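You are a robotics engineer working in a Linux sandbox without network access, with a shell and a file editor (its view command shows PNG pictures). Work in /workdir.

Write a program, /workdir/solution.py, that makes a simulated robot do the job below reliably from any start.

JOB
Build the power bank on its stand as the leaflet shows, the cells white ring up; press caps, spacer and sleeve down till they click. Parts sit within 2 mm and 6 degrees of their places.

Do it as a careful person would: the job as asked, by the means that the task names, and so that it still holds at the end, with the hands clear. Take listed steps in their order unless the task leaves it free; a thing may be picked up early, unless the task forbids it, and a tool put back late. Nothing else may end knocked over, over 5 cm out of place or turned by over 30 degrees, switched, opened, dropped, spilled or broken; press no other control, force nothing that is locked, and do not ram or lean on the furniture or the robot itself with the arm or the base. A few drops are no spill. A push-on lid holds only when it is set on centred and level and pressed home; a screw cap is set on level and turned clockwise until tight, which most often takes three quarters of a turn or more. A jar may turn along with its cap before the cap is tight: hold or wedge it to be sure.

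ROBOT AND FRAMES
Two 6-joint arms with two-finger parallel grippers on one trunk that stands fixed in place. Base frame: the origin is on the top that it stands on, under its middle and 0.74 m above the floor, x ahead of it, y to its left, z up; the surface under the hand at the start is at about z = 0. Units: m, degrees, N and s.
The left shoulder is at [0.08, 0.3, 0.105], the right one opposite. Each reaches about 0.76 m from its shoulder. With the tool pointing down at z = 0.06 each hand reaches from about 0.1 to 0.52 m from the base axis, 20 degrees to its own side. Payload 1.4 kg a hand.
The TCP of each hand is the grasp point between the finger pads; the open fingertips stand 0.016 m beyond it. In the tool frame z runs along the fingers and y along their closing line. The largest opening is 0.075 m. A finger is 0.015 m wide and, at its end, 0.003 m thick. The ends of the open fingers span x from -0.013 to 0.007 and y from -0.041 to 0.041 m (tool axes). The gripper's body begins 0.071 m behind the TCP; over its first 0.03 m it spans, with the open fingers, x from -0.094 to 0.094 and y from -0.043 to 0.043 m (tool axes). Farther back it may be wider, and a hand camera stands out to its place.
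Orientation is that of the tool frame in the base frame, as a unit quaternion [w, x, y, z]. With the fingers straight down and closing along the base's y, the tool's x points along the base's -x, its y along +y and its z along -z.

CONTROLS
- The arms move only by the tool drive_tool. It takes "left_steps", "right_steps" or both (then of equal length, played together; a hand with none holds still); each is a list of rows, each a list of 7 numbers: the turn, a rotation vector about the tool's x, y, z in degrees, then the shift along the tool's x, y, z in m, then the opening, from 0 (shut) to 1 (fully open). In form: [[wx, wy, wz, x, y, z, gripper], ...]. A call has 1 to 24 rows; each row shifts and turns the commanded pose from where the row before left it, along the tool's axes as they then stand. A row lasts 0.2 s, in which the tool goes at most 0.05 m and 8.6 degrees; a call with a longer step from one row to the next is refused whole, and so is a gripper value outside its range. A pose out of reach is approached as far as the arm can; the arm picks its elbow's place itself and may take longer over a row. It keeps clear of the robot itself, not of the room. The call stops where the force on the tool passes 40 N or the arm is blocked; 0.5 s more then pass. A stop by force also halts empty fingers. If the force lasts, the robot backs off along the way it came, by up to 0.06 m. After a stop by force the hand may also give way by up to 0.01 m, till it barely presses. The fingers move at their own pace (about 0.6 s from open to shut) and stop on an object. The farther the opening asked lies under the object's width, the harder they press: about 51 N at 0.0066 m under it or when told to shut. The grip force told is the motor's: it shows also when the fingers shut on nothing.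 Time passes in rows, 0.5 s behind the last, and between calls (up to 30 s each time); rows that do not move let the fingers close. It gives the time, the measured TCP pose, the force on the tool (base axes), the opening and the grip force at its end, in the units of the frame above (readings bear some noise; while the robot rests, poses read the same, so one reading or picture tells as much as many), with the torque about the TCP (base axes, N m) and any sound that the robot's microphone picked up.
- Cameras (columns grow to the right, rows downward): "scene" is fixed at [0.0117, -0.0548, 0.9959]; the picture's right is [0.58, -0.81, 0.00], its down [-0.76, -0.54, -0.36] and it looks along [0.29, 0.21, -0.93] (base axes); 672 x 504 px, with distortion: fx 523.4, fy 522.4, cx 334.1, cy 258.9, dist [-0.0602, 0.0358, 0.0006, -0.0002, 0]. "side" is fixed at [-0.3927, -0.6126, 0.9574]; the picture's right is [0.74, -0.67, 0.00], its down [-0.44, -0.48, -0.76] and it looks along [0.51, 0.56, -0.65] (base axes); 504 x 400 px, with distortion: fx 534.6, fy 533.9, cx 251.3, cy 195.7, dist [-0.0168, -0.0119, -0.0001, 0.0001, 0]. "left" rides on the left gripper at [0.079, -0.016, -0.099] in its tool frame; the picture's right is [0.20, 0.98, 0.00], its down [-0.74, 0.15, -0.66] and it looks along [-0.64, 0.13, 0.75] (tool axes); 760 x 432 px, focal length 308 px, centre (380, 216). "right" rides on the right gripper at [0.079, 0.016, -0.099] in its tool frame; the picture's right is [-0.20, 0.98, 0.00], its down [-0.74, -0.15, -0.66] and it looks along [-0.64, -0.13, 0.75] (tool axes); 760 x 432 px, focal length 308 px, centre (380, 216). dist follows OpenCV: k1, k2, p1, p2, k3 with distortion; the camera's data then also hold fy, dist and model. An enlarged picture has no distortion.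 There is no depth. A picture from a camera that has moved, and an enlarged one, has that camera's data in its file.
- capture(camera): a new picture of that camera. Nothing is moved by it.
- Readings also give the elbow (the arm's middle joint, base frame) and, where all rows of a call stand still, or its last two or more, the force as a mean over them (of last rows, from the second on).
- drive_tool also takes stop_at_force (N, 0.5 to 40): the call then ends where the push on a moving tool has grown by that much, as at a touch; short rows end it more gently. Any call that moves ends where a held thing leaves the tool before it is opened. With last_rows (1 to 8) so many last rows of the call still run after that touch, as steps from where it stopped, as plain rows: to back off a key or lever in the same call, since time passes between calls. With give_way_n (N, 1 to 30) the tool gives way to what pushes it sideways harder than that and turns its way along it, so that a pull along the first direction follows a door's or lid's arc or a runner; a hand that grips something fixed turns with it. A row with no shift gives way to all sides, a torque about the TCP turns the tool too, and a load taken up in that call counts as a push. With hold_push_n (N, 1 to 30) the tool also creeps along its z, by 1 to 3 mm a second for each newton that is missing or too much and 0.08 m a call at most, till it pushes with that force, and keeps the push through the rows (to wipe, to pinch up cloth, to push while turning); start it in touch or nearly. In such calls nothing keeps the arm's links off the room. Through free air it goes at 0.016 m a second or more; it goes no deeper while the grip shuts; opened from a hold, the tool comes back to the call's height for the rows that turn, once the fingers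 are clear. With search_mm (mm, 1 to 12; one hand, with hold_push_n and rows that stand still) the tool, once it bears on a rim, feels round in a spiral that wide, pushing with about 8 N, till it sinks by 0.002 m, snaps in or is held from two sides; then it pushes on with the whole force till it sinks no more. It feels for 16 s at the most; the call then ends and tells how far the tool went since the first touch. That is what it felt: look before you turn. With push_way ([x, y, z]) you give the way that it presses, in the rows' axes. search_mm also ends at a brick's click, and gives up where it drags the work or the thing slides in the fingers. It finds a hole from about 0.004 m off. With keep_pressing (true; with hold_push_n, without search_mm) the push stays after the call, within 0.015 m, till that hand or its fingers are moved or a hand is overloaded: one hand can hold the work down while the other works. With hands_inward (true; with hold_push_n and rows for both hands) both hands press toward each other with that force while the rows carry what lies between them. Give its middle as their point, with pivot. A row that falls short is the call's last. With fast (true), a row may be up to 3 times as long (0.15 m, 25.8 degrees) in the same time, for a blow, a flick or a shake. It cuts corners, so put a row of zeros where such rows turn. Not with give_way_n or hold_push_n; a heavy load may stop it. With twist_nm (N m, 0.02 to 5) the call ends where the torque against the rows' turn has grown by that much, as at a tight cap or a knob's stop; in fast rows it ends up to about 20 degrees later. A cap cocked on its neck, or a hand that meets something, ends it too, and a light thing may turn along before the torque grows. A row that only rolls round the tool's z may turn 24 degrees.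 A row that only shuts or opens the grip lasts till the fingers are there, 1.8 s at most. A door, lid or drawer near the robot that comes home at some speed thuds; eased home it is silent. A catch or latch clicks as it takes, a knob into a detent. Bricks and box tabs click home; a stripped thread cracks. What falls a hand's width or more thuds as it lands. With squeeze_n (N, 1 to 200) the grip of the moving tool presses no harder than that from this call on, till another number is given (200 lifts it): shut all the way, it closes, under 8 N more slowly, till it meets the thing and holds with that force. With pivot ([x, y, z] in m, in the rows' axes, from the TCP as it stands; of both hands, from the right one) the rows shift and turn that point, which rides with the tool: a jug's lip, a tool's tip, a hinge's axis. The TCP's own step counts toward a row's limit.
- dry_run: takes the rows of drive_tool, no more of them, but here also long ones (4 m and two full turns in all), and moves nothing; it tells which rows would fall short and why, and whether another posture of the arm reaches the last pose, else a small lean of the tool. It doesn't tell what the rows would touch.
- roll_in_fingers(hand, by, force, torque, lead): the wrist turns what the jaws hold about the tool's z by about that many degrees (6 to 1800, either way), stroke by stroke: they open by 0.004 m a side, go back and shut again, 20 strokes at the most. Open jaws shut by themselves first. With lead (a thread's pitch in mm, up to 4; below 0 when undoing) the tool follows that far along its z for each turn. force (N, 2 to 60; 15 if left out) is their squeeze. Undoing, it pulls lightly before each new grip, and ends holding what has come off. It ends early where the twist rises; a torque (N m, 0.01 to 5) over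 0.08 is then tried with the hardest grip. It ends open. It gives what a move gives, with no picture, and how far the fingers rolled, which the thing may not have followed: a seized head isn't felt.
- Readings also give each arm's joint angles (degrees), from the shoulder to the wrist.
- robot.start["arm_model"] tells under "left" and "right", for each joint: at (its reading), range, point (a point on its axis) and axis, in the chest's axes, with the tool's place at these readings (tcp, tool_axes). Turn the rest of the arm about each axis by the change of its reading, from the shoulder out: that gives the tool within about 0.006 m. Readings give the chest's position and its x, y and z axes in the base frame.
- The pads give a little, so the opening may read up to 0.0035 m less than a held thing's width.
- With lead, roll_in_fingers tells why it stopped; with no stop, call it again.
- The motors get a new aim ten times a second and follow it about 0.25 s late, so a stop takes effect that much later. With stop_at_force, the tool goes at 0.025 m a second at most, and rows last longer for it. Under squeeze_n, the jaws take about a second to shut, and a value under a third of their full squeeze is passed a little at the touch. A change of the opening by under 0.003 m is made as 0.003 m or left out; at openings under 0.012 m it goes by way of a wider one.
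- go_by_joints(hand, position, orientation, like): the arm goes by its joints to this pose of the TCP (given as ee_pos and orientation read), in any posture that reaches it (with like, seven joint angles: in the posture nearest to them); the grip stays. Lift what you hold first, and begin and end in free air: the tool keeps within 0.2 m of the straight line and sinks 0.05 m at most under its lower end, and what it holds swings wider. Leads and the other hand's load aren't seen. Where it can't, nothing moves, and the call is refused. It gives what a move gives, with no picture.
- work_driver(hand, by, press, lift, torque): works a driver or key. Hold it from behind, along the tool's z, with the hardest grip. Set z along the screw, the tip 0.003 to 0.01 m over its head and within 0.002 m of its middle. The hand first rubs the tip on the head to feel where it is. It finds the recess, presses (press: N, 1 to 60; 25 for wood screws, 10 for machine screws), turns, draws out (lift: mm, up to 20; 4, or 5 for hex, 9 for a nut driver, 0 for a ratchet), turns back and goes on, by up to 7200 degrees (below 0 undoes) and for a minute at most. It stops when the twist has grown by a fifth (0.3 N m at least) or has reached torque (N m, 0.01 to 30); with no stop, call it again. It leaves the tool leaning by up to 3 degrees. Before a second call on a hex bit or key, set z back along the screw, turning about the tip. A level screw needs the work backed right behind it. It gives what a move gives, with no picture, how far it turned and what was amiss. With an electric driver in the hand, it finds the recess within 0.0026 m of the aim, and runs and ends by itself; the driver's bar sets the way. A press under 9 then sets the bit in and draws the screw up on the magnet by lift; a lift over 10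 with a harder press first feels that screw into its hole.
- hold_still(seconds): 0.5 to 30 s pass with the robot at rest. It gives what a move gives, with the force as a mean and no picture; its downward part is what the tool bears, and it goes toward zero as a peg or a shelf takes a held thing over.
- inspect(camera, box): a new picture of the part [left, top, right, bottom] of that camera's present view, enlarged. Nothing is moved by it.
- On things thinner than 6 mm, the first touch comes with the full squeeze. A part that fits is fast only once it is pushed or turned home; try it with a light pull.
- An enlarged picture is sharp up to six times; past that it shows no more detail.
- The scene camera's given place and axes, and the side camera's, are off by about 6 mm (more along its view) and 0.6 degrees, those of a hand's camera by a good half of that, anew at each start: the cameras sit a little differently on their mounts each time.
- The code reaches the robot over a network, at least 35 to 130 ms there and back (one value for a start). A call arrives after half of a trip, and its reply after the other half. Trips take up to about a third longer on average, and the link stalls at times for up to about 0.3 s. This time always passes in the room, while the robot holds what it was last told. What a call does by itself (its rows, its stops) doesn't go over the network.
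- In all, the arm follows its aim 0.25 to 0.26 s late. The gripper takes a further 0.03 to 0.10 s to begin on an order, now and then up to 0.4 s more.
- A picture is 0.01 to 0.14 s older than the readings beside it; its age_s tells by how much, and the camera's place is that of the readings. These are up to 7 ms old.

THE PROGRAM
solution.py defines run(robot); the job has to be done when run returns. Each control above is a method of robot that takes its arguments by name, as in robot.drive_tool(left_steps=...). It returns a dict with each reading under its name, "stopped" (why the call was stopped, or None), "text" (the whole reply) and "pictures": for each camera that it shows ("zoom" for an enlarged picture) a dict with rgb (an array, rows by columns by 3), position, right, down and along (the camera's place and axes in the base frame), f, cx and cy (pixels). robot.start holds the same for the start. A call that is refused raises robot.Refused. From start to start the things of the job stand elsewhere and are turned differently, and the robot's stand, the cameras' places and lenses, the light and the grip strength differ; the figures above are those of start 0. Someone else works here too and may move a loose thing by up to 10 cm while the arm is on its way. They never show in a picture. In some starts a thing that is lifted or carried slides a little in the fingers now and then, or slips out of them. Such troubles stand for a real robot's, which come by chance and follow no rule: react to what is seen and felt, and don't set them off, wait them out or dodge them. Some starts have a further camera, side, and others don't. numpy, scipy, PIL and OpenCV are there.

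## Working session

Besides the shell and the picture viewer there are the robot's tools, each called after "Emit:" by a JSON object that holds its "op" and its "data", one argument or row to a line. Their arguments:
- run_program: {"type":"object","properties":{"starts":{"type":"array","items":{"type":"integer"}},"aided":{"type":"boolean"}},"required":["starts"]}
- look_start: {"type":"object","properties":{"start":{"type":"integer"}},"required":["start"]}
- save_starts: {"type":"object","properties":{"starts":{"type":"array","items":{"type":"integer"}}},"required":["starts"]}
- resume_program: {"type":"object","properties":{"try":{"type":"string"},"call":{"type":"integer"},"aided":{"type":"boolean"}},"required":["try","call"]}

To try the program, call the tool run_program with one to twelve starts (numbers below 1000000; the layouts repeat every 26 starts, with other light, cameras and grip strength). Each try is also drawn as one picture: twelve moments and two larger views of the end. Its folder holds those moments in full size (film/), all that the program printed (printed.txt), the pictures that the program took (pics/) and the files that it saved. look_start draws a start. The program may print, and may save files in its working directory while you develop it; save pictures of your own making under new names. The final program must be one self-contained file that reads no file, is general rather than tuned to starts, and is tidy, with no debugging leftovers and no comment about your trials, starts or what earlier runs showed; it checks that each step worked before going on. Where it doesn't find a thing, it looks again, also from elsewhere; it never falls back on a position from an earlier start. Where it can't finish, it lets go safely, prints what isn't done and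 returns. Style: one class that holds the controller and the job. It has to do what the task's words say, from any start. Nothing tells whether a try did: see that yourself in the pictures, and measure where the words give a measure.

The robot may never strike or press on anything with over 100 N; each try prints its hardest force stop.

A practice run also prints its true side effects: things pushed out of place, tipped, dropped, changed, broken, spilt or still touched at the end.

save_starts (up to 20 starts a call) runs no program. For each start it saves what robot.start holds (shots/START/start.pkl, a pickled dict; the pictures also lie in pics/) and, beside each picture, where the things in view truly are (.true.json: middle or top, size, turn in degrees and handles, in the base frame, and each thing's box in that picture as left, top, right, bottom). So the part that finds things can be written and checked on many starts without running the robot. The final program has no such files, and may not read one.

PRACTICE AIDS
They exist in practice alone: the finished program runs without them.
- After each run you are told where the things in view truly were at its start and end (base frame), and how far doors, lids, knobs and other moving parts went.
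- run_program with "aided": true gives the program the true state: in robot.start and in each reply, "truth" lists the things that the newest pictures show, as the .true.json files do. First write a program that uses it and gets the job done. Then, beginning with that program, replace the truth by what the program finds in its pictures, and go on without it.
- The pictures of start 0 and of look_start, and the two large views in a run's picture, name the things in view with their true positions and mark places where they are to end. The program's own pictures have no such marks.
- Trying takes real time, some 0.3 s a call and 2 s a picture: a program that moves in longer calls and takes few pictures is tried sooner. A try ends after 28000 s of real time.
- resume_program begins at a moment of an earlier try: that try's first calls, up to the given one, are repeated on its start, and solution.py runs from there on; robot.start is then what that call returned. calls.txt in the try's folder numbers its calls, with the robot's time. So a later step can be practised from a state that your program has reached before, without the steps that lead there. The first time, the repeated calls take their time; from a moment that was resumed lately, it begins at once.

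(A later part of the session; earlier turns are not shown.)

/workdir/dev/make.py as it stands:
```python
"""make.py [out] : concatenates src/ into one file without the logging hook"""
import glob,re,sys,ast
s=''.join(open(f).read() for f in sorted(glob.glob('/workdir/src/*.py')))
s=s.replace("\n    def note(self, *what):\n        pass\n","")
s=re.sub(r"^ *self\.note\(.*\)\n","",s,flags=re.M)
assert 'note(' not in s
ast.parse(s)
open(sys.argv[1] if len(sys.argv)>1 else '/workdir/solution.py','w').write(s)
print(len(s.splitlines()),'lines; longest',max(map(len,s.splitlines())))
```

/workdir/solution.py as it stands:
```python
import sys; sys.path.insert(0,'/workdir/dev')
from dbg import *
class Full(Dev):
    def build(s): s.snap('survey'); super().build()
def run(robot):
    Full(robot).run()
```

Emit:
{"op": "run_program", "data": {
  "starts": [217,218,223,191,192,165],
  "aided": true
}}

```text
start 217: the program ran to its end; ended at 1079 s after 643 calls; force stops 0; side effects: none; picture: runs/067_start217/film.png
truly, at the start (base frame, m): steel assembly stand middle [0.172, 0.127, 0.009], turned -121.0 degrees; copper contact plate middle [0.31, 0.319, 0.015], turned -95.0 degrees; purple round cell middle [0.274, 0.178, 0.033], turned 35.0 degrees; purple round cell middle [0.123, -0.041, 0.033], turned 92.0 degrees; purple round cell middle [0.258, -0.184, 0.033], turned 173.0 degrees; purple round cell middle [0.444, -0.098, 0.033], turned 151.0 degrees; purple round cell middle [0.278, -0.11, 0.033], turned -120.0 degrees; red cell bridge middle [0.149, 0.386, 0.008], turned 14.0 degrees; green charger board middle [0.422, 0.31, 0.018], turned -95.0 degrees; black foot cap middle [0.255, 0.324, 0.018], turned -95.0 degrees; white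 cell spacer middle [0.367, 0.149, 0.011], turned -124.0 degrees; blue metal sleeve middle [0.428, 0.021, 0.015], turned 91.0 degrees; grey top cap middle [0.249, -0.042, 0.004], turned 3.0 degrees; orange dust cap middle [0.126, -0.117, 0.005], turned 121.0 degrees; orange dust cap middle [0.372, -0.208, 0.005], turned 31.0 degrees; long parts board middle [0.338, 0.317, 0.007], turned -95.0 degrees
truly, at the end (base frame, m): steel assembly stand middle [0.172, 0.127, 0.009], turned -121.0 degrees; copper contact plate middle [0.172, 0.127, 0.021], turned 58.0 degrees; purple round cell middle [0.15, 0.091, 0.055], turned -28.0 degrees; purple round cell middle [0.161, 0.109, 0.055], turned -35.0 degrees; purple round cell middle [0.172, 0.127, 0.055], turned -63.0 degrees; red cell bridge middle [0.172, 0.127, 0.087], turned -121.0 degrees; green charger board middle [0.172, 0.127, 0.095], turned 59.0 degrees; black foot cap middle [0.172, 0.127, 0.019], turned -121.0 degrees; white cell spacer middle [0.172, 0.127, 0.032], turned -121.0 degrees; blue metal sleeve middle [0.172, 0.127, 0.062], turned -121.0 degrees; grey top cap middle [0.172, 0.127, 0.105], turned -121.0 degrees; orange dust cap middle [0.185, 0.149, 0.108], turned 58.0 degrees; orange dust cap middle [0.158, 0.105, 0.108], turned 59.0 degrees; long parts board middle [0.339, 0.317, 0.007], turned -95.0 degrees; teal phone back middle [0.324, -0.39, 0.031], turned -90.0 degrees; new socket board middle [0.289, -0.255, 0.015], turned -90.0 degrees
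cell: the left arm was stopped: stopped in row 6 (left hand): the held thing left the tool; the commanded pose is now the measured one
bridge: the left arm was stopped: stopped in row 8 (left hand): the held thing left the tool; the commanded pose is now the measured one
dust cap: the left arm has no clear way
The power bank is built.

start 218: the program ran to its end; ended at 782 s after 460 calls; force stops 0; side effects: none; picture: runs/067_start218/film.png
truly, at the start (base frame, m): steel assembly stand middle [0.262, 0.122, 0.009], turned -85.0 degrees; copper contact plate middle [0.302, 0.368, 0.015], turned -53.0 degrees; purple round cell middle [0.118, 0.03, 0.033], turned -153.0 degrees; purple round cell middle [0.18, 0.074, 0.033], turned -110.0 degrees; purple round cell middle [0.182, 0.208, 0.033], turned 80.0 degrees; purple round cell middle [0.174, -0.012, 0.033], turned -126.0 degrees; purple round cell middle [0.453, 0.039, 0.033], turned -120.0 degrees; red cell bridge middle [0.405, 0.158, 0.008], turned 144.0 degrees; green charger board middle [0.392, 0.434, 0.018], turned -53.0 degrees; black foot cap middle [0.257, 0.334, 0.018], turned -53.0 degrees; white cell spacer middle [0.113, -0.132, 0.011], turned 118.0 degrees; blue metal sleeve middle [0.464, -0.068, 0.043], turned -90.0 degrees; grey top cap middle [0.224, -0.12, 0.004], turned 56.0 degrees; orange dust cap middle [0.231, -0.035, 0.005], turned -17.0 degrees; orange dust cap middle [0.411, -0.184, 0.005], turned -3.0 degrees; teal phone back middle [0.324, -0.39, 0.031], turned -90.0 degrees
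truly, at the end (base frame, m): steel assembly stand middle [0.262, 0.122, 0.009], turned -85.0 degrees; copper contact plate middle [0.262, 0.121, 0.021], turned 94.0 degrees; purple round cell middle [0.265, 0.08, 0.055], turned -155.0 degrees; purple round cell middle [0.264, 0.101, 0.055], turned -44.0 degrees; purple round cell middle [0.26, 0.143, 0.055], turned 146.0 degrees; purple round cell middle [0.262, 0.122, 0.055], turned -133.0 degrees; purple round cell middle [0.258, 0.163, 0.055], turned 80.0 degrees; red cell bridge middle [0.262, 0.122, 0.087], turned 95.0 degrees; green charger board middle [0.262, 0.122, 0.095], turned -85.0 degrees; black foot cap middle [0.262, 0.122, 0.019], turned 95.0 degrees; white cell spacer middle [0.262, 0.122, 0.032], turned 95.0 degrees; blue metal sleeve middle [0.262, 0.122, 0.062], turned -85.0 degrees; grey top cap middle [0.262, 0.122, 0.105], turned 95.0 degrees; orange dust cap middle [0.26, 0.148, 0.108], turned -86.0 degrees; orange dust cap middle [0.264, 0.096, 0.108], turned 95.0 degrees; long parts board middle [0.324, 0.384, 0.007], turned -53.0 degrees
The power bank is built.

start 223: the program ran to its end; ended at 920 s after 611 calls; force stops 0; side effects: none; picture: runs/067_start223/film.png
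truly, at the start (base frame, m): steel assembly stand middle [0.336, 0.365, 0.009], turned -88.0 degrees; copper contact plate middle [0.295, 0.535, 0.015], turned -90.0 degrees; purple round cell middle [0.249, 0.339, 0.033], turned -53.0 degrees; purple round cell middle [0.419, 0.155, 0.033], turned 44.0 degrees; purple round cell middle [0.213, 0.297, 0.033], turned -76.0 degrees; purple round cell middle [0.417, 0.345, 0.033], turned 153.0 degrees; purple round cell middle [0.179, 0.137, 0.033], turned -27.0 degrees; red cell bridge middle [0.087, 0.548, 0.008], turned -58.0 degrees; green charger board middle [0.407, 0.535, 0.018], turned -90.0 degrees; black foot cap middle [0.239, 0.535, 0.018], turned -90.0 degrees; white cell spacer middle [0.15, 0.221, 0.011], turned 16.0 degrees; blue metal sleeve middle [0.446, 0.042, 0.015], turned -91.0 degrees; grey top cap middle [0.176, 0.408, 0.004], turned 170.0 degrees; orange dust cap middle [0.448, 0.254, 0.005], turned 22.0 degrees; orange dust cap middle [0.289, 0.142, 0.005], turned 78.0 degrees; teal phone back middle [0.324, -0.19, 0.031], turned -90.0 degrees
truly, at the end (base frame, m): steel assembly stand middle [0.336, 0.365, 0.009], turned -88.0 degrees; copper contact plate middle [0.335, 0.365, 0.021], turned -88.0 degrees; purple round cell middle [0.334, 0.407, 0.055], turned 132.0 degrees; purple round cell middle [0.335, 0.386, 0.055], turned -108.0 degrees; purple round cell middle [0.336, 0.344, 0.055], turned 180.0 degrees; purple round cell middle [0.336, 0.364, 0.055], turned 16.0 degrees; purple round cell middle [0.337, 0.323, 0.055], turned 37.0 degrees; red cell bridge middle [0.336, 0.365, 0.087], turned -88.0 degrees; green charger board middle [0.335, 0.365, 0.095], turned -88.0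 degrees; black foot cap middle [0.336, 0.365, 0.019], turned -88.0 degrees; white cell spacer middle [0.336, 0.365, 0.032], turned 92.0 degrees; blue metal sleeve middle [0.336, 0.365, 0.062], turned 92.0 degrees; grey top cap middle [0.336, 0.365, 0.105], turned 92.0 degrees; orange dust cap middle [0.337, 0.339, 0.108], turned 91.0 degrees; orange dust cap middle [0.335, 0.391, 0.108], turned -88.0 degrees; black cell holder middle [0.354, 0.155, 0.008], turned -90.0 degrees
cell: the cell is not where it was
The power bank is built.

start 191: the program ran to its end; ended at 1189 s after 683 calls; force stops 0; side effects: none; picture: runs/067_start191/film.png
truly, at the start (base frame, m): steel assembly stand middle [0.172, 0.127, 0.009], turned -121.0 degrees; copper contact plate middle [0.31, 0.319, 0.015], turned -95.0 degrees; purple round cell middle [0.274, 0.178, 0.033], turned 35.0 degrees; purple round cell middle [0.123, -0.041, 0.033], turned 92.0 degrees; purple round cell middle [0.258, -0.184, 0.033], turned 173.0 degrees; purple round cell middle [0.444, -0.098, 0.033], turned 151.0 degrees; purple round cell middle [0.278, -0.11, 0.033], turned -120.0 degrees; red cell bridge middle [0.149, 0.386, 0.008], turned 14.0 degrees; green charger board middle [0.422, 0.31, 0.018], turned -95.0 degrees; black foot cap middle [0.255, 0.324, 0.018], turned -95.0 degrees; white cell spacer middle [0.367, 0.149, 0.011], turned -124.0 degrees; blue metal sleeve middle [0.428, 0.021, 0.015], turned 91.0 degrees; grey top cap middle [0.249, -0.042, 0.004], turned 3.0 degrees; orange dust cap middle [0.126, -0.117, 0.005], turned 121.0 degrees; orange dust cap middle [0.372, -0.208, 0.005], turned 31.0 degrees; long parts board middle [0.338, 0.317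, 0.007], turned -95.0 degrees
truly, at the end (base frame, m): steel assembly stand middle [0.172, 0.127, 0.009], turned -121.0 degrees; copper contact plate middle [0.172, 0.127, 0.021], turned -121.0 degrees; purple round cell middle [0.193, 0.163, 0.055], turned 113.0 degrees; purple round cell middle [0.183, 0.145, 0.055], turned -131.0 degrees; purple round cell middle [0.161, 0.109, 0.055], turned 145.0 degrees; purple round cell middle [0.15, 0.091, 0.055], turned 162.0 degrees; purple round cell middle [0.172, 0.127, 0.055], turned 110.0 degrees; red cell bridge middle [0.172, 0.127, 0.087], turned 59.0 degrees; green charger board middle [0.172, 0.127, 0.095], turned -121.0 degrees; black foot cap middle [0.172, 0.127, 0.019], turned 59.0 degrees; white cell spacer middle [0.172, 0.127, 0.032], turned -121.0 degrees; blue metal sleeve middle [0.172, 0.127, 0.062], turned -121.0 degrees; grey top cap middle [0.172, 0.127, 0.105], turned -121.0 degrees; orange dust cap middle [0.185, 0.149, 0.108], turned 59.0 degrees; orange dust cap middle [0.158, 0.105, 0.108], turned -121.0 degrees; long parts board middle [0.338, 0.317, 0.007], turned -95.0 degrees
foot cap: the left arm was stopped: stopped in row 10 (left hand): the held thing left the tool; the commanded pose is now the measured one
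dust cap: the stand is not in sight
dust cap: the dust cap is not where it was
dust cap: the right arm was stopped: stopped in row 8 (left hand): the held thing left the tool; the commanded pose is now the measured one
dust cap: the dust cap is not where it was set down
The power bank is built.

start 192: the program ran to its end; ended at 841 s after 474 calls; force stops 0; side effects: none; picture: runs/067_start192/film.png
truly, at the start (base frame, m): steel assembly stand middle [0.262, 0.122, 0.009], turned -85.0 degrees; copper contact plate middle [0.302, 0.368, 0.015], turned -53.0 degrees; purple round cell middle [0.118, 0.03, 0.033], turned -153.0 degrees; purple round cell middle [0.18, 0.074, 0.033], turned -110.0 degrees; purple round cell middle [0.182, 0.208, 0.033], turned 80.0 degrees; purple round cell middle [0.174, -0.012, 0.033], turned -126.0 degrees; purple round cell middle [0.453, 0.039, 0.033], turned -120.0 degrees; red cell bridge middle [0.405, 0.158, 0.008], turned 144.0 degrees; green charger board middle [0.392, 0.434, 0.018], turned -53.0 degrees; black foot cap middle [0.257, 0.334, 0.018], turned -53.0 degrees; white cell spacer middle [0.113, -0.132, 0.011], turned 118.0 degrees; blue metal sleeve middle [0.464, -0.068, 0.043], turned -90.0 degrees; grey top cap middle [0.224, -0.12, 0.004], turned 56.0 degrees; orange dust cap middle [0.231, -0.035, 0.005], turned -17.0 degrees; orange dust cap middle [0.411, -0.184, 0.005], turned -3.0 degrees; teal phone back middle [0.324, -0.39, 0.031], turned -90.0 degrees
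truly, at the end (base frame, m): steel assembly stand middle [0.262, 0.122, 0.009], turned -85.0 degrees; copper contact plate middle [0.262, 0.121, 0.021], turned 95.0 degrees; purple round cell middle [0.264, 0.101, 0.055], turned -126.0 degrees; purple round cell middle [0.265, 0.08, 0.055], turned -39.0 degrees; purple round cell middle [0.26, 0.143, 0.055], turned 130.0 degrees; purple round cell middle [0.262, 0.122, 0.055], turned -90.0 degrees; purple round cell middle [0.259, 0.163, 0.055], turned 79.0 degrees; red cell bridge middle [0.262, 0.122, 0.087], turned 95.0 degrees; green charger board middle [0.262, 0.122, 0.095], turned -85.0 degrees; black foot cap middle [0.262, 0.122, 0.019], turned 95.0 degrees; white cell spacer middle [0.262, 0.122, 0.032], turned 95.0 degrees; blue metal sleeve middle [0.262, 0.122, 0.062], turned -86.0 degrees; grey top cap middle [0.262, 0.122, 0.105], turned 94.0 degrees; orange dust cap middle [0.26, 0.148, 0.108], turned -86.0 degrees; orange dust cap middle [0.264, 0.096, 0.108], turned 94.0 degrees; long parts board middle [0.324, 0.384, 0.007], turned -53.0 degrees
The power bank is built.

start 165: the program ran to its end; ended at 887 s after 538 calls; force stops 0; side effects: none; picture: runs/067_start165/film.png
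truly, at the start (base frame, m): steel assembly stand middle [0.172, 0.127, 0.009], turned -121.0 degrees; copper contact plate middle [0.31, 0.319, 0.015], turned -95.0 degrees; purple round cell middle [0.274, 0.178, 0.033], turned 35.0 degrees; purple round cell middle [0.123, -0.041, 0.033], turned 92.0 degrees; purple round cell middle [0.258, -0.184, 0.033], turned 173.0 degrees; purple round cell middle [0.444, -0.098, 0.033], turned 151.0 degrees; purple round cell middle [0.278, -0.11, 0.033], turned -120.0 degrees; green charger board middle [0.422, 0.31, 0.018], turned -95.0 degrees; black foot cap middle [0.255, 0.324, 0.018], turned -95.0 degrees; white cell spacer middle [0.367, 0.149, 0.011], turned -124.0 degrees; blue metal sleeve middle [0.428, 0.021, 0.015], turned 91.0 degrees; grey top cap middle [0.249, -0.042, 0.004], turned 3.0 degrees; orange dust cap middle [0.126, -0.117, 0.005], turned 121.0 degrees; orange dust cap middle [0.372, -0.208, 0.005], turned 31.0 degrees; long parts board middle [0.338, 0.317, 0.007], turned -95.0 degrees; teal phone back middle [0.324, -0.39, 0.031], turned -90.0 degrees
truly, at the end (base frame, m): steel assembly stand middle [0.172, 0.127, 0.009], turned -121.0 degrees; copper contact plate middle [0.172, 0.127, 0.021], turned -121.0 degrees; purple round cell middle [0.15, 0.091, 0.055], turned 33.0 degrees; purple round cell middle [0.161, 0.109, 0.055], turned 83.0 degrees; purple round cell middle [0.183, 0.145, 0.055], turned 130.0 degrees; purple round cell middle [0.193, 0.163, 0.055], turned 70.0 degrees; purple round cell middle [0.172, 0.127, 0.055], turned 75.0 degrees; green charger board middle [0.172, 0.127, 0.095], turned -121.0 degrees; black foot cap middle [0.172, 0.127, 0.019], turned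 59.0 degrees; white cell spacer middle [0.172, 0.127, 0.032], turned 59.0 degrees; blue metal sleeve middle [0.172, 0.127, 0.062], turned -121.0 degrees; grey top cap middle [0.172, 0.127, 0.105], turned -121.0 degrees; orange dust cap middle [0.185, 0.149, 0.108], turned -121.0 degrees; orange dust cap middle [0.159, 0.105, 0.108], turned 60.0 degrees; long parts board middle [0.338, 0.317, 0.007], turned -95.0 degrees; teal phone back middle [0.324, -0.39, 0.031], turned -90.0 degrees
bridge: the left arm would meet the robot
dust cap: the dust cap is not where it was
The power bank is built.
```

```bash
cd /workdir; python3 dev/make.py >/dev/null; grep -an "TROUBLE" runs/067_start191/log.txt | cut -c1-150; awk '/fitted top cap/{f=1} f' runs/067_start191/log.txt | grep -av "   mv\|TEXT" | cut -c1-150 | head -120
```

```text
145:49 TROUBLE the left arm was stopped: stopped in row 10 (left hand): the held thing left the tool; the commanded pose is now the measured one
1013:453 TROUBLE the stand is not in sight
1122:536 TROUBLE the dust cap is not where it was
1209:583 TROUBLE the right arm was stopped: stopped in row 8 (left hand): the held thing left the tool; the commanded pose is now the measured one
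1221:594 TROUBLE the dust cap is not where it was set down
440 fitted top cap True True
   TRUE top cap [-0.0 0.0 105.0] [0.101, 0.109] yaw 0.0 tilt 0
SNAP topcap1 440
440 PLAN dust cap [373 -202 -0] tilt 0 right w12 skew [0 0] tip [0 0 6] lean 20 roll 0 cost 2.1 seat -26/1
440 route left 0.0 [-68 -11 17 30 -8 13 30 -8 13]
442 route right 0.0 [-60 -10 13 16 4 23 16 4 23]
444 observe dust cap right f307 OK m1.00 s1.00 [-3.3 3.0 -5.2 0.3 1.0 0.2]
446 observe dust cap right f1230 OK m0.97 s1.00 [-1.5 -0.2 -0.7 -0.0 0.2 -0.3]
447 lowered [2.06 -0.02 0.89 -0.08 0.50 -0.48]
448 lowered [0.62 -1.11 -0.87 0.18 0.04 -0.43]
449 width dust cap 10.90
450 route right 0.0 [16 6 28 68 21 -20 68 21 -20]
452 observe dust cap right f1230 OK m0.91 s0.40 [1.6 -0.2 -0.7 0.6 -0.7 0.2]
453 observe top cap right f307 NO m0.42 s1.00 [-20.5 1.5 8.2 -0.4 3.3 -1.6]
453 observe sleeve right f307 NO m0.38 s0.85 [-2.4 0.9 9.0 -0.1 1.7 0.4]
453 TROUBLE the stand is not in sight
453 route right 0.0 [68 21 -20 17 6 27 17 6 27]
455 observe dust cap right f1230 OK m0.91 s0.39 [0.2 -0.1 -0.1 0.1 -0.4 0.1]
460 observe dust cap right f307 OK m1.00 s1.00 [0.1 -0.9 -0.5 -0.1 -0.0 -0.0]
460 route right 0.0 [16 4 22 -60 -8 13 -60 -8 13]
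473 observe stand scene f1508 OK m0.88 s0.71 [-0.9 3.7 1.0 -0.0 -0.1 -0.1]
473 observe stand scene f1508 OK m0.89 s0.71 [-0.9 3.7 1.0 -0.1 -0.1 -0.1]
473 observe holder scene f1508 OK m0.70 s1.00 [-0.1 -0.1 1.1 0.0 0.1 -0.1]
473 observe holder scene f1508 OK m0.77 s1.00 [-0.2 -0.3 1.0 -0.0 0.1 -0.2]
473 observe dust cap scene f1508 OK m1.00 s1.00 [-0.5 -0.4 0.1 0.0 0.0 0.0]
473 observe dust cap scene f1508 OK m1.00 s1.00 [-0.6 -0.1 -0.1 0.0 0.0 0.0]
SNAP search473 473
473 PLAN dust cap [124 -116 0] tilt 0 left w12 skew [0 0] tip [0 0 6] lean 10 roll -0 cost 3.4 seat 26/-1
473 route left 0.0 [29 -7 11 -82 34 -18 -82 34 -18]
476 observe dust cap left f307 OK m1.00 s1.00 [2.8 -1.9 2.5 -0.2 -0.4 -0.2]
479 observe dust cap left f1230 OK m1.00 s1.00 [-2.2 -0.4 1.9 -0.1 -0.1 0.1]
481 lowered [0.90 1.25 -2.36 -0.11 -0.22 0.26]
483 lowered [0.01 1.40 -3.19 0.08 -0.46 0.15]
485 lowered [0.92 2.83 -0.65 0.03 -0.15 -0.03]
489 lowered [1.71 1.51 1.26 -0.22 0.28 -0.10]
491 lowered [1.37 1.94 -1.34 -0.03 0.04 -0.31]
493 lowered [1.68 2.89 -1.93 -0.05 0.04 -0.41]
497 lowered [1.46 0.98 1.39 -0.17 0.41 -0.19]
501 width dust cap 11.20
503 route left 0.0 [-82 34 -13 -49 -5 8 -49 -5 8]
505 observe dust cap left f1230 OK m0.96 s0.42 [0.5 -0.0 -0.8 -0.8 -0.1 0.0]
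506 observe top cap left f307 OK m1.00 s1.00 [-1.6 1.9 -1.2 0.1 -0.0 -0.0]
506 observe sleeve left f307 OK m0.97 s0.13 [-0.3 -0.5 0.0 -0.3 -0.0 0.5]
508 observe dust cap left f701 OK m0.93 s0.44 [-0.0 0.1 -0.0 0.2 -0.0 -0.0]
508 observe top cap left f701 OK m0.97 s0.24 [0.2 0.7 -1.5 -0.2 0.0 -0.4]
508 observe sleeve left f701 OK m0.92 s0.07 [0.9 0.5 -0.2 0.3 -0.2 0.7]
508 align dust cap [-1.77 1.27 0.00 -0.46 0.52 0.03] 2.18
510 observe dust cap left f703 OK m0.90 s0.45 [-0.1 -0.0 0.1 0.0 0.1 -0.1]
510 observe top cap left f703 OK m1.00 s0.47 [-0.8 0.1 0.8 -0.1 0.3 -0.1]
510 observe sleeve left f703 OK m0.90 s0.15 [-0.2 -1.1 -0.1 -0.5 -0.1 -0.3]
510 align dust cap [0.54 -0.03 -0.00 -0.36 -0.38 0.69] 0.55
511 misfit dust cap [1.0 -0.5 2.2 -1.2 -0.1 0.5] F [2.1]
512 misfit dust cap [0.9 -0.5 2.2 -2.0 0.2 0.5] F [3.8]
513 misfit dust cap [0.8 -0.1 2.3 -2.6 0.4 0.6] F [6.7]
514 misfit dust cap [1.5 -1.0 2.0 -3.6 0.9 0.4] F [10.3]
515 observe dust cap left f679 OK m1.00 s0.30 [0.0 0.0 -0.0 0.0 0.0 -0.0]
515 observe top cap left f679 OK m0.90 s0.39 [0.9 -0.8 -0.4 -0.2 -0.2 -0.1]
515 observe sleeve left f679 OK m1.00 s0.08 [0.3 -0.2 -0.0 -0.1 -0.1 0.1]
515 misfit dust cap [0.7 -0.2 2.5 -3.4 1.0 0.5] F [10.3]
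519 observe top cap left f518 OK m0.98 s0.72 [-0.4 0.7 0.4 0.1 -0.3 0.1]
519 observe sleeve left f518 OK m0.97 s0.22 [-0.1 -0.2 0.5 -0.1 -0.2 0.1]
519 observe dust cap left f518 OK m1.00 s0.89 [0.8 0.2 -0.8 0.1 0.3 0.6]
519 misfit dust cap [0.7 0.2 0.4 0.1 0.3 0.6] F []
522 observe top cap left f658 OK m1.00 s0.50 [1.1 -0.3 0.4 0.0 0.0 -0.3]
522 observe sleeve left f658 NO m0.49 s0.21 [-0.2 -0.4 -0.0 -0.1 -0.0 -0.3]
522 observe dust cap left f658 OK m1.00 s0.76 [0.2 0.0 -0.1 0.0 -0.6 -0.1]
523 lowered [-2.04 0.14 0.96 0.11 0.13 0.09]
525 press 4.00 6.90 131.20
526 press 8.00 8.20 130.94
527 press 12.00 11.70 130.38
528 press 16.00 16.30 129.97
529 press 20.00 18.10 127.78
532 fitted dust cap True True
   TRUE dust cap [-25.6 -0.2 108.0] [0.104, 0.113] yaw 0.0 tilt 0
SNAP dustcap1 532
532 PLAN dust cap [370 -204 -0] tilt 0 right w12 skew [0 0] tip [0 0 6] lean 10 roll -0 cost 5.4 seat -26/1
532 route left 0.0 [-57 -19 20 30 -8 13 30 -8 13]
534 route right 0.0 [-60 -10 12 18 13 12 18 13 12]
536 observe dust cap right f307 NO m0.00 s1.00 [0.0 0.0 0.0 0.0 0.0 0.0]
536 observe dust cap right f307 NO None
536 LOST dust cap [370 -204 4]
536 TROUBLE the dust cap is not where it was
536 route right 0.0 [18 13 11 -60 -8 13 -60 -8 13]
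549 observe stand scene f1508 OK m0.89 s0.72 [-0.4 0.2 1.1 -0.1 -0.1 0.0]
549 observe stand scene f1508 OK m0.89 s0.72 [-0.4 0.2 1.1 -0.1 -0.1 0.0]
549 observe holder scene f1508 OK m0.84 s1.00 [0.0 0.3 1.2 -0.0 0.1 -0.1]
549 observe holder scene f1508 OK m0.79 s1.00 [0.0 0.3 1.2 -0.0 0.1 -0.2]
SNAP search549 549
549 rough dust cap [321 -165 7]
549 route right 0.0 [-60 -9 14 12 -17 41 12 -17 41]
552 observe stand kept f307 NO m0.53 s0.57 [-1.2 0.9 -1.1 0.3 -0.1 0.1]
552 observe holder kept f307 OK m1.00 s0.73 [1.2 2.2 -0.6 0.5 0.0 -0.0]
553 route right 0.0 [12 -17 41 48 2 25 48 2 25]
555 observe holder kept f307 OK m1.00 s0.44 [-0.6 -1.9 2.9 -0.4 -0.1 -0.1]
   TRUTH dust cap [324 -169 5] z [0.0, 0.009] yaw 22.0 tilt 180 | est [322 -164 3] yaw -154 tilt 12
SNAP close556 556
556 observe dust cap kept f1230 NO m0.56 s1.00 [-1.6 -0.0 -1.4 -7.7 -1.6 -4.5]
556 observe dust cap kept f1230 OK m0.67 s1.00 [1.0 -0.5 1.1 12.5 -5.9 -3.0]
556 observe dust cap kept f1230 OK m0.94 s1.00 [-3.4 -0.1 5.1 -11.9 2.8 3.7]
556 observe dust cap kept f1230 OK m0.94 s1.00 [-1.7 -2.2 3.9 -11.8 3.5 2.3]
556 observe dust cap kept f1230 NO m0.56 s1.00 [-0.5 1.6 -1.9 -0.4 0.3 -3.2]
556 observe dust cap kept f1230 OK m0.61 s1.00 [0.2 0.9 -2.2 -0.0 -0.1 -2.8]
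556 observe dust cap kept f1230 NO m0.39 s1.00 [8.9 8.7 -2.1 1.7 -8.4 -4.8]
556 observe dust cap kept f1230 OK m0.70 s1.00 [-1.1 -1.2 -2.0 -0.0 -1.7 -1.2]
556 observe dust cap kept f1230 NO m0.57 s1.00 [1.6 -2.1 -1.8 0.3 -2.3 -1.8]
556 observe dust cap kept f1230 NO m0.58 s1.00 [0.2 2.7 -2.5 0.5 -1.9 -0.9]
556 observe dust cap kept f1230 OK m0.60 s1.00 [-5.2 -5.0 -0.3 0.1 -3.0 0.1]
556 observe dust cap kept f1230 OK m0.69 s1.00 [-1.1 -1.4 -0.9 -1.0 -0.5 -1.0]
556 observe dust cap kept f1230 NO m0.52 s1.00 [2.7 -2.3 0.2 -0.4 -3.5 0.3]
556 observe dust cap kept f1230 NO m0.58 s1.00 [1.7 -4.5 1.6 0.5 -1.9 0.3]
556 observe dust cap kept f1230 OK m0.94 s1.00 [-3.1 0.7 1.6 -0.4 -0.5 3.8]
556 observe dust cap kept f1230 OK m0.93 s1.00 [-1.3 -1.0 0.2 -0.3 0.1 2.6]
556 observe dust cap kept f1230 OK m0.95 s1.00 [-1.8 1.9 1.5 -0.3 -0.9 1.4]
556 observe dust cap kept f1230 OK m0.93 s1.00 [-0.0 -0.1 0.0 -0.5 0.0 0.1]
556 observe dust cap kept f1230 NO m0.56 s1.00 [5.4 3.3 6.2 -1.5 7.1 -1.8]
556 observe dust cap kept f1230 OK m0.67 s1.00 [0.9 1.9 1.9 3.9 0.0 0.0]
556 observe dust cap kept f1230 OK m0.95 s1.00 [-0.2 0.1 0.2 -0.2 -0.3 0.2]
556 observe dust cap kept f1230 OK m0.93 s1.00 [1.6 -1.9 -1.4 -0.5 0.7 -1.1]
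556 observe dust cap kept f1230 NO m0.57 s1.00 [6.3 4.8 7.1 -1.9 6.8 -0.9]
556 observe dust cap kept f1230 OK m0.61 s1.00 [3.2 2.2 4.4 0.5 -0.6 1.1]
```

```bash
cd /workdir; awk '/SNAP close556/{f=1} f' runs/067_start191/log.txt | grep -av "   mv\|observe dust cap kept" | cut -c1-170 | head -60; cd dev; python3 show.py 067_start191 453 "cols=1,gamma=.8,k=2"
```

```text
SNAP close556 556
556 identify dust cap 12:44/66 167:146/94 9:0/0 170:0/0 4:0/0 175:0/0 0r:35/60 59r:38/70 59r:28/58 90r:55/69 90r:17/57 180r:159/93 179:146/95 0:44/66 179:146/95 0:33/60
556 IDENT True
   TRUTH dust cap [324 -169 5] z [0.0, 0.009] yaw 22.0 tilt 180 | est [324 -164 4] yaw -157 tilt 180
556 PLAN dust cap [324 -164 9] tilt 180 right w6 skew [0 0] tip [0 0 3] lean -0 roll 0 cost 30.0 aside
556 route right 0.0 [48 2 24 26 18 10 26 18 10]
558 observe dust cap right f307 OK m1.00 s1.00 [-0.7 1.0 0.5 -0.0 -0.1 -0.5]
560 observe dust cap right f1230 OK m1.00 s1.00 [-1.6 -0.0 -1.0 0.1 0.1 0.5]
561 lowered [-0.91 0.58 -1.06 -0.06 -0.34 -0.23]
562 lowered [-1.77 0.35 -0.91 0.03 -0.54 -0.23]
563 lowered [-0.89 0.49 2.00 0.17 0.05 -0.33]
564 lowered [-2.31 0.61 -1.32 0.12 -0.75 -0.33]
565 lowered [-2.17 0.60 -0.84 0.12 -0.65 -0.33]
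566 lowered [-2.02 0.58 1.18 0.14 -0.35 -0.33]
567 lowered [-2.60 0.10 0.68 0.12 -0.65 -0.23]
568 width dust cap 5.60
570 observe dust cap right f307 NO None
570 observe dust cap right f307 NO None
570 meeting [290 -50 190] 9.43 [3 0 20]
570 route right 0.0 [26 17 7 20 -15 58 20 -15 58]
573 observe dust cap right f1230 OK m1.00 s0.42 [2.2 0.5 3.4 -0.3 2.8 0.1]
573 route left 0.0 [29 -7 11 -22 -18 39 -22 -18 39]
576 observe dust cap left f307 OK m1.00 s1.00 [-1.8 -6.9 -4.6 -0.7 0.2 0.7]
578 observe dust cap left f1230 OK m1.00 s1.00 [0.7 0.1 -3.2 2.5 -4.2 -0.3]
580 observe dust cap left f1230 OK m1.00 s1.00 [0.7 0.5 -0.7 0.3 -4.2 -0.4]
580 met [-1.19 -2.29 -1.20 0.44 3.69 -0.20]
581 width dust cap 11.20
   TEXT heard: thud
   TEXT stopped in row 8 (left hand): the held thing left the tool; the commanded pose is now the measured one
583 TROUBLE the right arm was stopped: stopped in row 8 (left hand): the held thing left the tool; the commanded pose is now the measured one
584 route right 0.0 [7 -20 58 -60 -8 13 -60 -8 13]
586 route left 0.0 [-38 -11 45 -47 26 3 -47 26 3]
589 observe dust cap left f1230 NO m0.21 s0.32 [3.2 2.0 4.3 1.0 1.2 -2.8]
589 observe dust cap left f1230 NO None
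594 observe dust cap left f307 NO None
594 LOST dust cap [234 35 5]
594 TROUBLE the dust cap is not where it was set down
594 route left 0.0 [-47 26 4 30 -8 13 30 -8 13]
607 observe stand scene f1508 OK m0.88 s0.70 [-0.2 0.1 1.3 -0.1 -0.1 -0.0]
607 observe stand scene f1508 OK m0.88 s0.70 [-0.2 0.1 1.3 -0.1 -0.1 -0.0]
607 observe holder scene f1508 OK m0.85 s1.00 [0.0 0.4 1.2 -0.0 0.1 -0.1]
607 observe holder scene f1508 OK m0.80 s1.00 [0.0 0.5 1.3 -0.0 0.1 -0.1]
SNAP search607 607
607 rough dust cap [305 -42 6]
607 route right 0.0 [-61 -8 12 61 2 23 61 2 23]
609 observe holder kept f307 OK m1.00 s0.90 [-2.9 3.3 -4.8 1.5 0.2 -0.3]
610 route right 0.0 [61 3 23 31 6 20 31 6 20]
612 observe stand kept f307 NO m0.46 s0.30 [-0.1 1.2 4.0 0.1 -0.7 0.3]
612 observe holder kept f307 OK m0.99 s1.00 [-0.9 0.8 2.2 0.3 -0.6 0.2]
   TRUTH dust cap [310 -47 5] z [0.0, 0.009] yaw -44.0 tilt 180 | est [306 -41 3] yaw 143 tilt 5
SNAP close613 613
613 identify dust cap 4:44/67 175:149/95 19:0/0 160:0/0 14:0/0 165:0/0 0r:50/65 59r:15/57 59r:33/63 90r:17/54 90r:11/55 179r:163/95 178:149/95 1:42/64 178:149/95 1:38/64
613 IDENT True
   TRUTH dust cap [310 -47 5] z [0.0, 0.009] yaw -44.0 tilt 180 | est [307 -42 4] yaw 137 tilt 180
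613 PLAN dust cap [307 -42 9] tilt 180 right w6 skew [0 0] tip [0 0 3] lean 0 roll -0 cost 30.1 aside
613 route right 0.0 [31 6 20 53 21 5 53 21 5]
615 observe dust cap right f307 OK m1.00 s1.00 [1.2 0.2 -0.0 0.0 -0.0 -0.9]
617 observe dust cap right f1230 OK m1.00 s1.00 [-1.1 -0.5 -2.3 -0.2 0.2 0.3]
618 lowered [-0.24 -1.49 -0.94 0.28 -0.05 -0.15]
619 lowered [-0.88 -1.57 -1.53 0.38 -0.06 -0.15]
```

View /workdir/v/a.png

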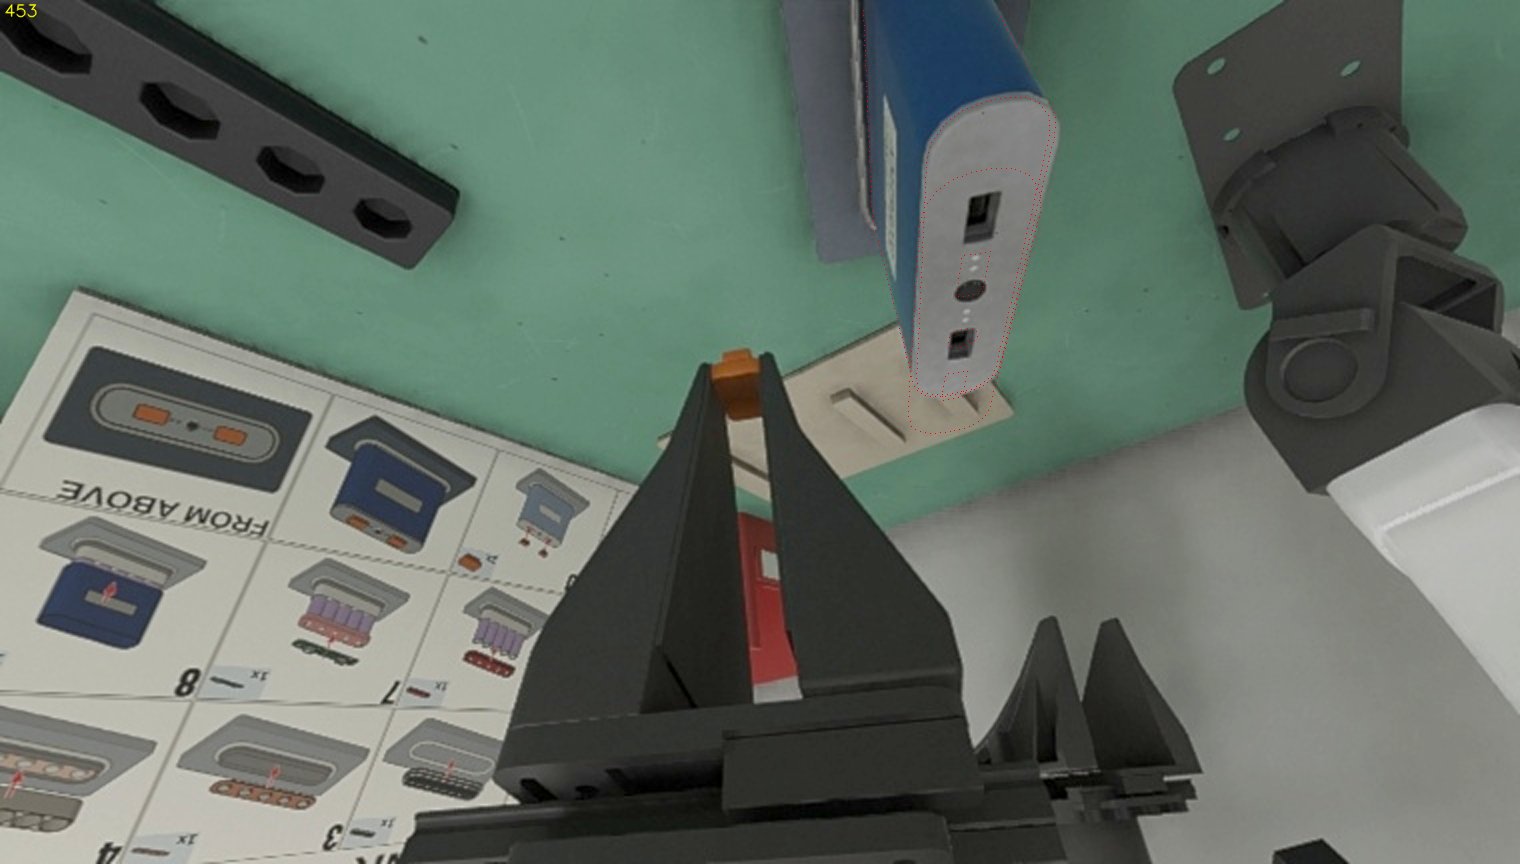

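```bash
cd /workdir; sed -n 1,215p src/d_vision.py
```

```text
# ---------------------------------------------------------------- pictures

TABLE_COLOUR = np.array([85.0, 125.0, 104.0], np.float32)


def table_gain(rgb):
    """Gains that bring the green table top to its usual colour; None where it doesn't show."""
    r, g, b = (colours := rgb[::4, ::4].reshape(-1, 3).astype(np.float32)).T
    table = colours[(g > 1.3 * r) & (g > 1.06 * b) & (b > 1.05 * r) & (g < 2.6 * r) & (g > 40) & (g < 250)]
    if len(table) < 0.04 * len(colours):
        return None
    lit = table[table[:, 1] >= np.median(table[:, 1])]
    return TABLE_COLOUR / np.median(lit, axis=0)


def camera_pose(picture):
    axes = np.c_[picture['right'], picture['down'], picture['along']]
    return frame(Rotation.from_matrix(axes).as_matrix(), picture['position'])


def pixels(view, points):
    """Where points in the camera's axes lie in the view."""
    return points[..., :2] / np.maximum(points[..., 2:], 1e-3) * view.f + view.centre


def rays(view, where):
    where = (np.asarray(where, float) - view.centre) / view.f
    return np.concatenate([where, np.ones_like(where[..., :1])], -1)


def inside(view, where, border=0):
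    height, width = view.image.shape[:2]
    return np.all((where >= border) & (where <= [width - 1 - border, height - 1 - border]), -1)


def sample(image, where):
    where = np.asarray(where, np.float32)
    return cv2.remap(image, where[..., 0], where[..., 1], cv2.INTER_LINEAR, borderMode=cv2.BORDER_REPLICATE)


def shrunk(view, factor):
    if factor <= 1:
        return view
    image = cv2.resize(view.image, None, fx=1 / factor, fy=1 / factor, interpolation=cv2.INTER_AREA)
    return Record(image=image, f=view.f / factor, centre=(view.centre + 0.5) / factor - 0.5)


def coarsened(view):
    """The view at the size at which its colours are read."""
    if not hasattr(view, 'coarse'):
        view.coarse = shrunk(view, view.f / 1050)
    return view.coarse


def cropped(view, where, margin):
    low = np.maximum(where.min(0) - margin, 0).astype(int)
    high = (where.max(0) + margin).astype(int)
    return Record(image=view.image[low[1]:high[1], low[0]:high[0]], f=view.f, centre=view.centre - low)


def outline(view, X, shape, step, blockers=()):
    """Points on the edges that the shape shows from pose X in the camera's axes, about a step of pixels
    apart, with their outward normals in the picture, their colour weights and the share that is in sight.
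    Blockers are (pose in the camera's axes, model, margin)."""
    eye = inv(X)[:3, 3]
    lines = [(points, weights, k, True) for k, (points, weights) in enumerate(shape.bodies) if weights]
    lines += [(points, weights, 0, False) for points, weights in shape.loops
              if (eye[2] > points[0, 2]) == (points[0, 2] > 0)]
    found = []
    for points, weights, owner, hull in lines:
        seen = apply(X, points)
        where = pixels(view, seen)
        a = cv2.convexHull(where.astype(np.float32), returnPoints=False)[:, 0] if hull else np.arange(len(points))
        b = np.roll(a, -1)
        along = where[b] - where[a]
        length = np.linalg.norm(along, axis=1) + 1e-9
        count = int(np.clip(length.sum() / step, 10, 400))
        run = (np.arange(count) + 0.5) * length.sum() / count
        k = np.searchsorted(np.cumsum(length), run)
        t = 1 + (run - np.cumsum(length)[k]) / length[k]
        t = (t * seen[a[k], 2] / (t * seen[a[k], 2] + (1 - t) * seen[b[k], 2]))[:, None]
        sense = np.sign(np.sum(where[a, 0] * where[b, 1] - where[a, 1] * where[b, 0]))
        found.append(np.c_[points[a[k]] * (1 - t) + points[b[k]] * t, sense * unit(along[k])[:, ::-1] * [1, -1],
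                           np.tile(weights, (count, 1)), np.full(count, owner)])
    found = np.vstack(found)
    points, owner = found[:, :3], found[:, 8]
    shown = np.ones(len(points), bool)
    probes = points + unit(points - eye) * (0.03 if shape.plain else -MM)
    for k, bounds in enumerate(shape.bounds):
        shown &= (owner == k) | ~hidden(eye, probes, bounds, 0.15 * MM)
    seen = apply(X, points)
    clear = shown & inside(view, pixels(view, seen), 4) & (seen[:, 2] > 0.02)
    for Y, other, margin in blockers:
        ends = apply(inv(Y), seen - unit(seen) * (2.5 * margin + 0.5 * MM))
        for bounds in other.bounds:
            clear &= ~hidden(inv(Y)[:3, 3], ends, bounds, margin)
    found = found[clear]
    return found[:, :3], found[:, 3:5], found[:, 5:8], clear.sum() / max(shown.sum(), 1)


def edge_offsets(view, where, normals, weights, reach):
    """How far along each normal the best edge of the wanted colour lies, and whether there is one."""
    span = np.arange(-reach - 3, reach + 4)
    line = where[:, None] + span[None, :, None] * normals[:, None]
    aside = 1.5 * (normals[:, ::-1] * [-1, 1])[:, None]
    profile = np.einsum('ijk,ik->ij', sum(sample(view.image, line + k * aside) for k in (-1, 0, 1)) / 3, weights)
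    fall = (profile[:, :-4] + 2 * profile[:, 1:-3] - 2 * profile[:, 3:-1] - profile[:, 4:]) / 6
    span = span[3:-3]
    peak = (fall[:, 1:-1] >= fall[:, :-2]) & (fall[:, 1:-1] >= fall[:, 2:])
    score = np.where(peak, fall[:, 1:-1] * np.exp(-0.5 * (span / (0.8 * reach)) ** 2), -1)
    i, j = np.arange(len(where)), score.argmax(1)
    before, best, after = fall[i, j], fall[i, j + 1], fall[i, j + 2]
    fine = np.clip(0.5 * (before - after) / np.minimum(before - 2 * best + after, -1e-6), -0.5, 0.5)
    return span[j] + fine, (score[i, j] > 0) & (best > 3)


def pixel_rates(view, X, points, normals):
    """How far edge points move along their normals in the picture as the pose is nudged."""
    seen = apply(X, points)
    g = np.c_[normals, -np.sum(normals * seen[:, :2], 1) / seen[:, 2]] * view.f / seen[:, 2:] @ X[:3, :3]
    return np.c_[g, np.cross(points, g)]


def rough_pose(view, X, shape, prior, blockers):
    """The best match of the outline among poses that the prior allows, and the step of that search in pixels."""
    middle = (shape.low + shape.high) / 2
    rates = pixel_rates(view, X, np.tile(middle, (2, 1)), np.eye(2))
    scatter = rates @ prior @ rates.T
    reach = min(3 * np.sqrt(np.linalg.eigvalsh(scatter)[-1]) + 3, 300)
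    factor = max(1.0, reach / 18)
    small = shrunk(view, factor)
    smooth = cv2.GaussianBlur(small.image, (0, 0), 0.9)
    slopes = [cv2.Sobel(smooth, -1, 1, 0) / -8, cv2.Sobel(smooth, -1, 0, 1) / -8]
    span = np.arange(-round(reach / factor), round(reach / factor) + 1)
    moves = np.stack(np.meshgrid(span, span), -1).reshape(-1, 2)
    unlikely = 0.02 * np.sum(moves @ np.linalg.inv(scatter / factor ** 2 + np.eye(2)) * moves, 1)
    toward = unit(X[:3, :3].T @ apply(X, middle))
    radius = (shape.high - shape.low)[:2].max() / 2 * small.f / X[2, 3]

    def tries(sigma):
        count = min(int(2.5 * sigma * radius / 2 + 0.5), 5)
        return np.linspace(-2.5 * sigma, 2.5 * sigma, 2 * count + 1) if count else [0.0]

    best = (-np.inf, X, moves[0] * 0)
    variances, axes = np.linalg.eigh(prior[3:, 3:])
    for angle, scale in itertools.product(tries(np.sqrt(variances[-1])),
                                          tries(np.sqrt(toward @ prior[:3, :3] @ toward) / X[2, 3])):
        Y = nudge(X, np.r_[toward * scale * X[2, 3], axes[:, -1] * angle])
        points, normals, weights, _ = outline(small, Y, shape, max(2, radius / 9), blockers)
        if len(points) < 6:
            continue
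        where = pixels(small, apply(Y, points))[:, None] + moves
        score = np.zeros(len(moves))
        for w in np.unique(weights, axis=0):
            these = np.all(weights == w, 1)
            fall = sum(sample(slope @ w.astype(np.float32), where[these]) * normals[these, k, None]
                       for k, slope in enumerate(slopes))
            score += np.clip(fall, -3, 6).sum(0)
        score = score / len(points) - unlikely
        if score.max() > best[0]:
            best = (score.max(), Y, moves[score.argmax()])
    _, Y, move = best
    ray = unit(apply(Y, middle))
    swing = frame(rot(np.cross(ray, unit(rays(small, pixels(small, ray) + move)))))
    d = offset(X, Y) + prior @ rates.T @ np.linalg.solve(scatter + 1e-3 * np.eye(2), move * factor)
    Z = nudge(X, d)
    Z[:3, 3] += unit(apply(swing @ Y, middle)) * np.linalg.norm(apply(Z, middle)) - apply(Z, middle)
    return Z, factor


def fit_pose(view, X, shape, prior, blockers=()):
    """Fits the shape's edges to the view, starting from the expected pose X with its covariance. Gives the
    pose, the information that the picture holds about it, its pull against the expectation and the surprise in
    that, the matched share of the edges in sight, and the share that is in sight; None where next to nothing is."""
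    points, normals, _, _ = outline(view, X, shape, 12, blockers)
    if len(points) < 5:
        return None
    rates = pixel_rates(view, X, points, normals)
    reach = 2.5 * np.sqrt(np.sum(rates @ prior * rates, 1).mean())
    view = cropped(view, pixels(view, apply(X, shape.corners)), 3 * reach + 20)
    Y = X
    if reach > 9:
        Y, factor = rough_pose(view, X, shape, prior, blockers)
        reach = 4 * factor
    stiffness = np.linalg.inv(prior)
    for reach in (max(reach, 4), max(reach / 1.5, 4), max(reach / 2.5, 3), max(reach / 4, 3), 3):
        level = shrunk(view, reach / 7)
        reach = int(round(min(reach, 7)))
        points, normals, weights, share = outline(level, Y, shape, 4, blockers)
        if len(points) < 8:
            return None
        where = pixels(level, apply(Y, points))
        offsets, good = edge_offsets(level, where, normals, weights, reach)
        goal = where + offsets[:, None] * normals
        for _ in range(3):
            miss = np.sum((goal - pixels(level, apply(Y, points))) * normals, 1)
            rates = pixel_rates(level, Y, points, normals)
            w = good / (1 + (miss / (0.35 * reach)) ** 2) ** 2 * min(1.0, 60 / len(points))
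            information = rates.T @ (rates * w[:, None])
            Y = nudge(Y, np.linalg.solve(information + stiffness, rates.T @ (w * miss) + stiffness @ offset(Y, X)))
    close = max(1.2, 0.3 * MM * view.f / Y[2, 3])
    pull = stiffness @ offset(X, Y)
    return Record(pose=Y, information=information, pull=pull, surprise=pull @ offset(X, Y),
                  match=np.mean(good & (np.abs(miss) < close)), share=share, count=len(points))


def cell_end(view, X):
    """Which end of a cell shows where the pose X has its top: 1 for the white ring round the nub, -1 for the
    plain metal one, and 0 where it faces away."""
    where = pixels(view, apply(X, [disc(radius, 64.3) for radius in np.linspace(2.5, 5.8, 10)]))
    if unit(inv(X)[:3, 3] - EZ * 0.064)[2] < 0.2 or not inside(view, where).all():
        return 0
    white = sample(view.image, where).min(-1)
```

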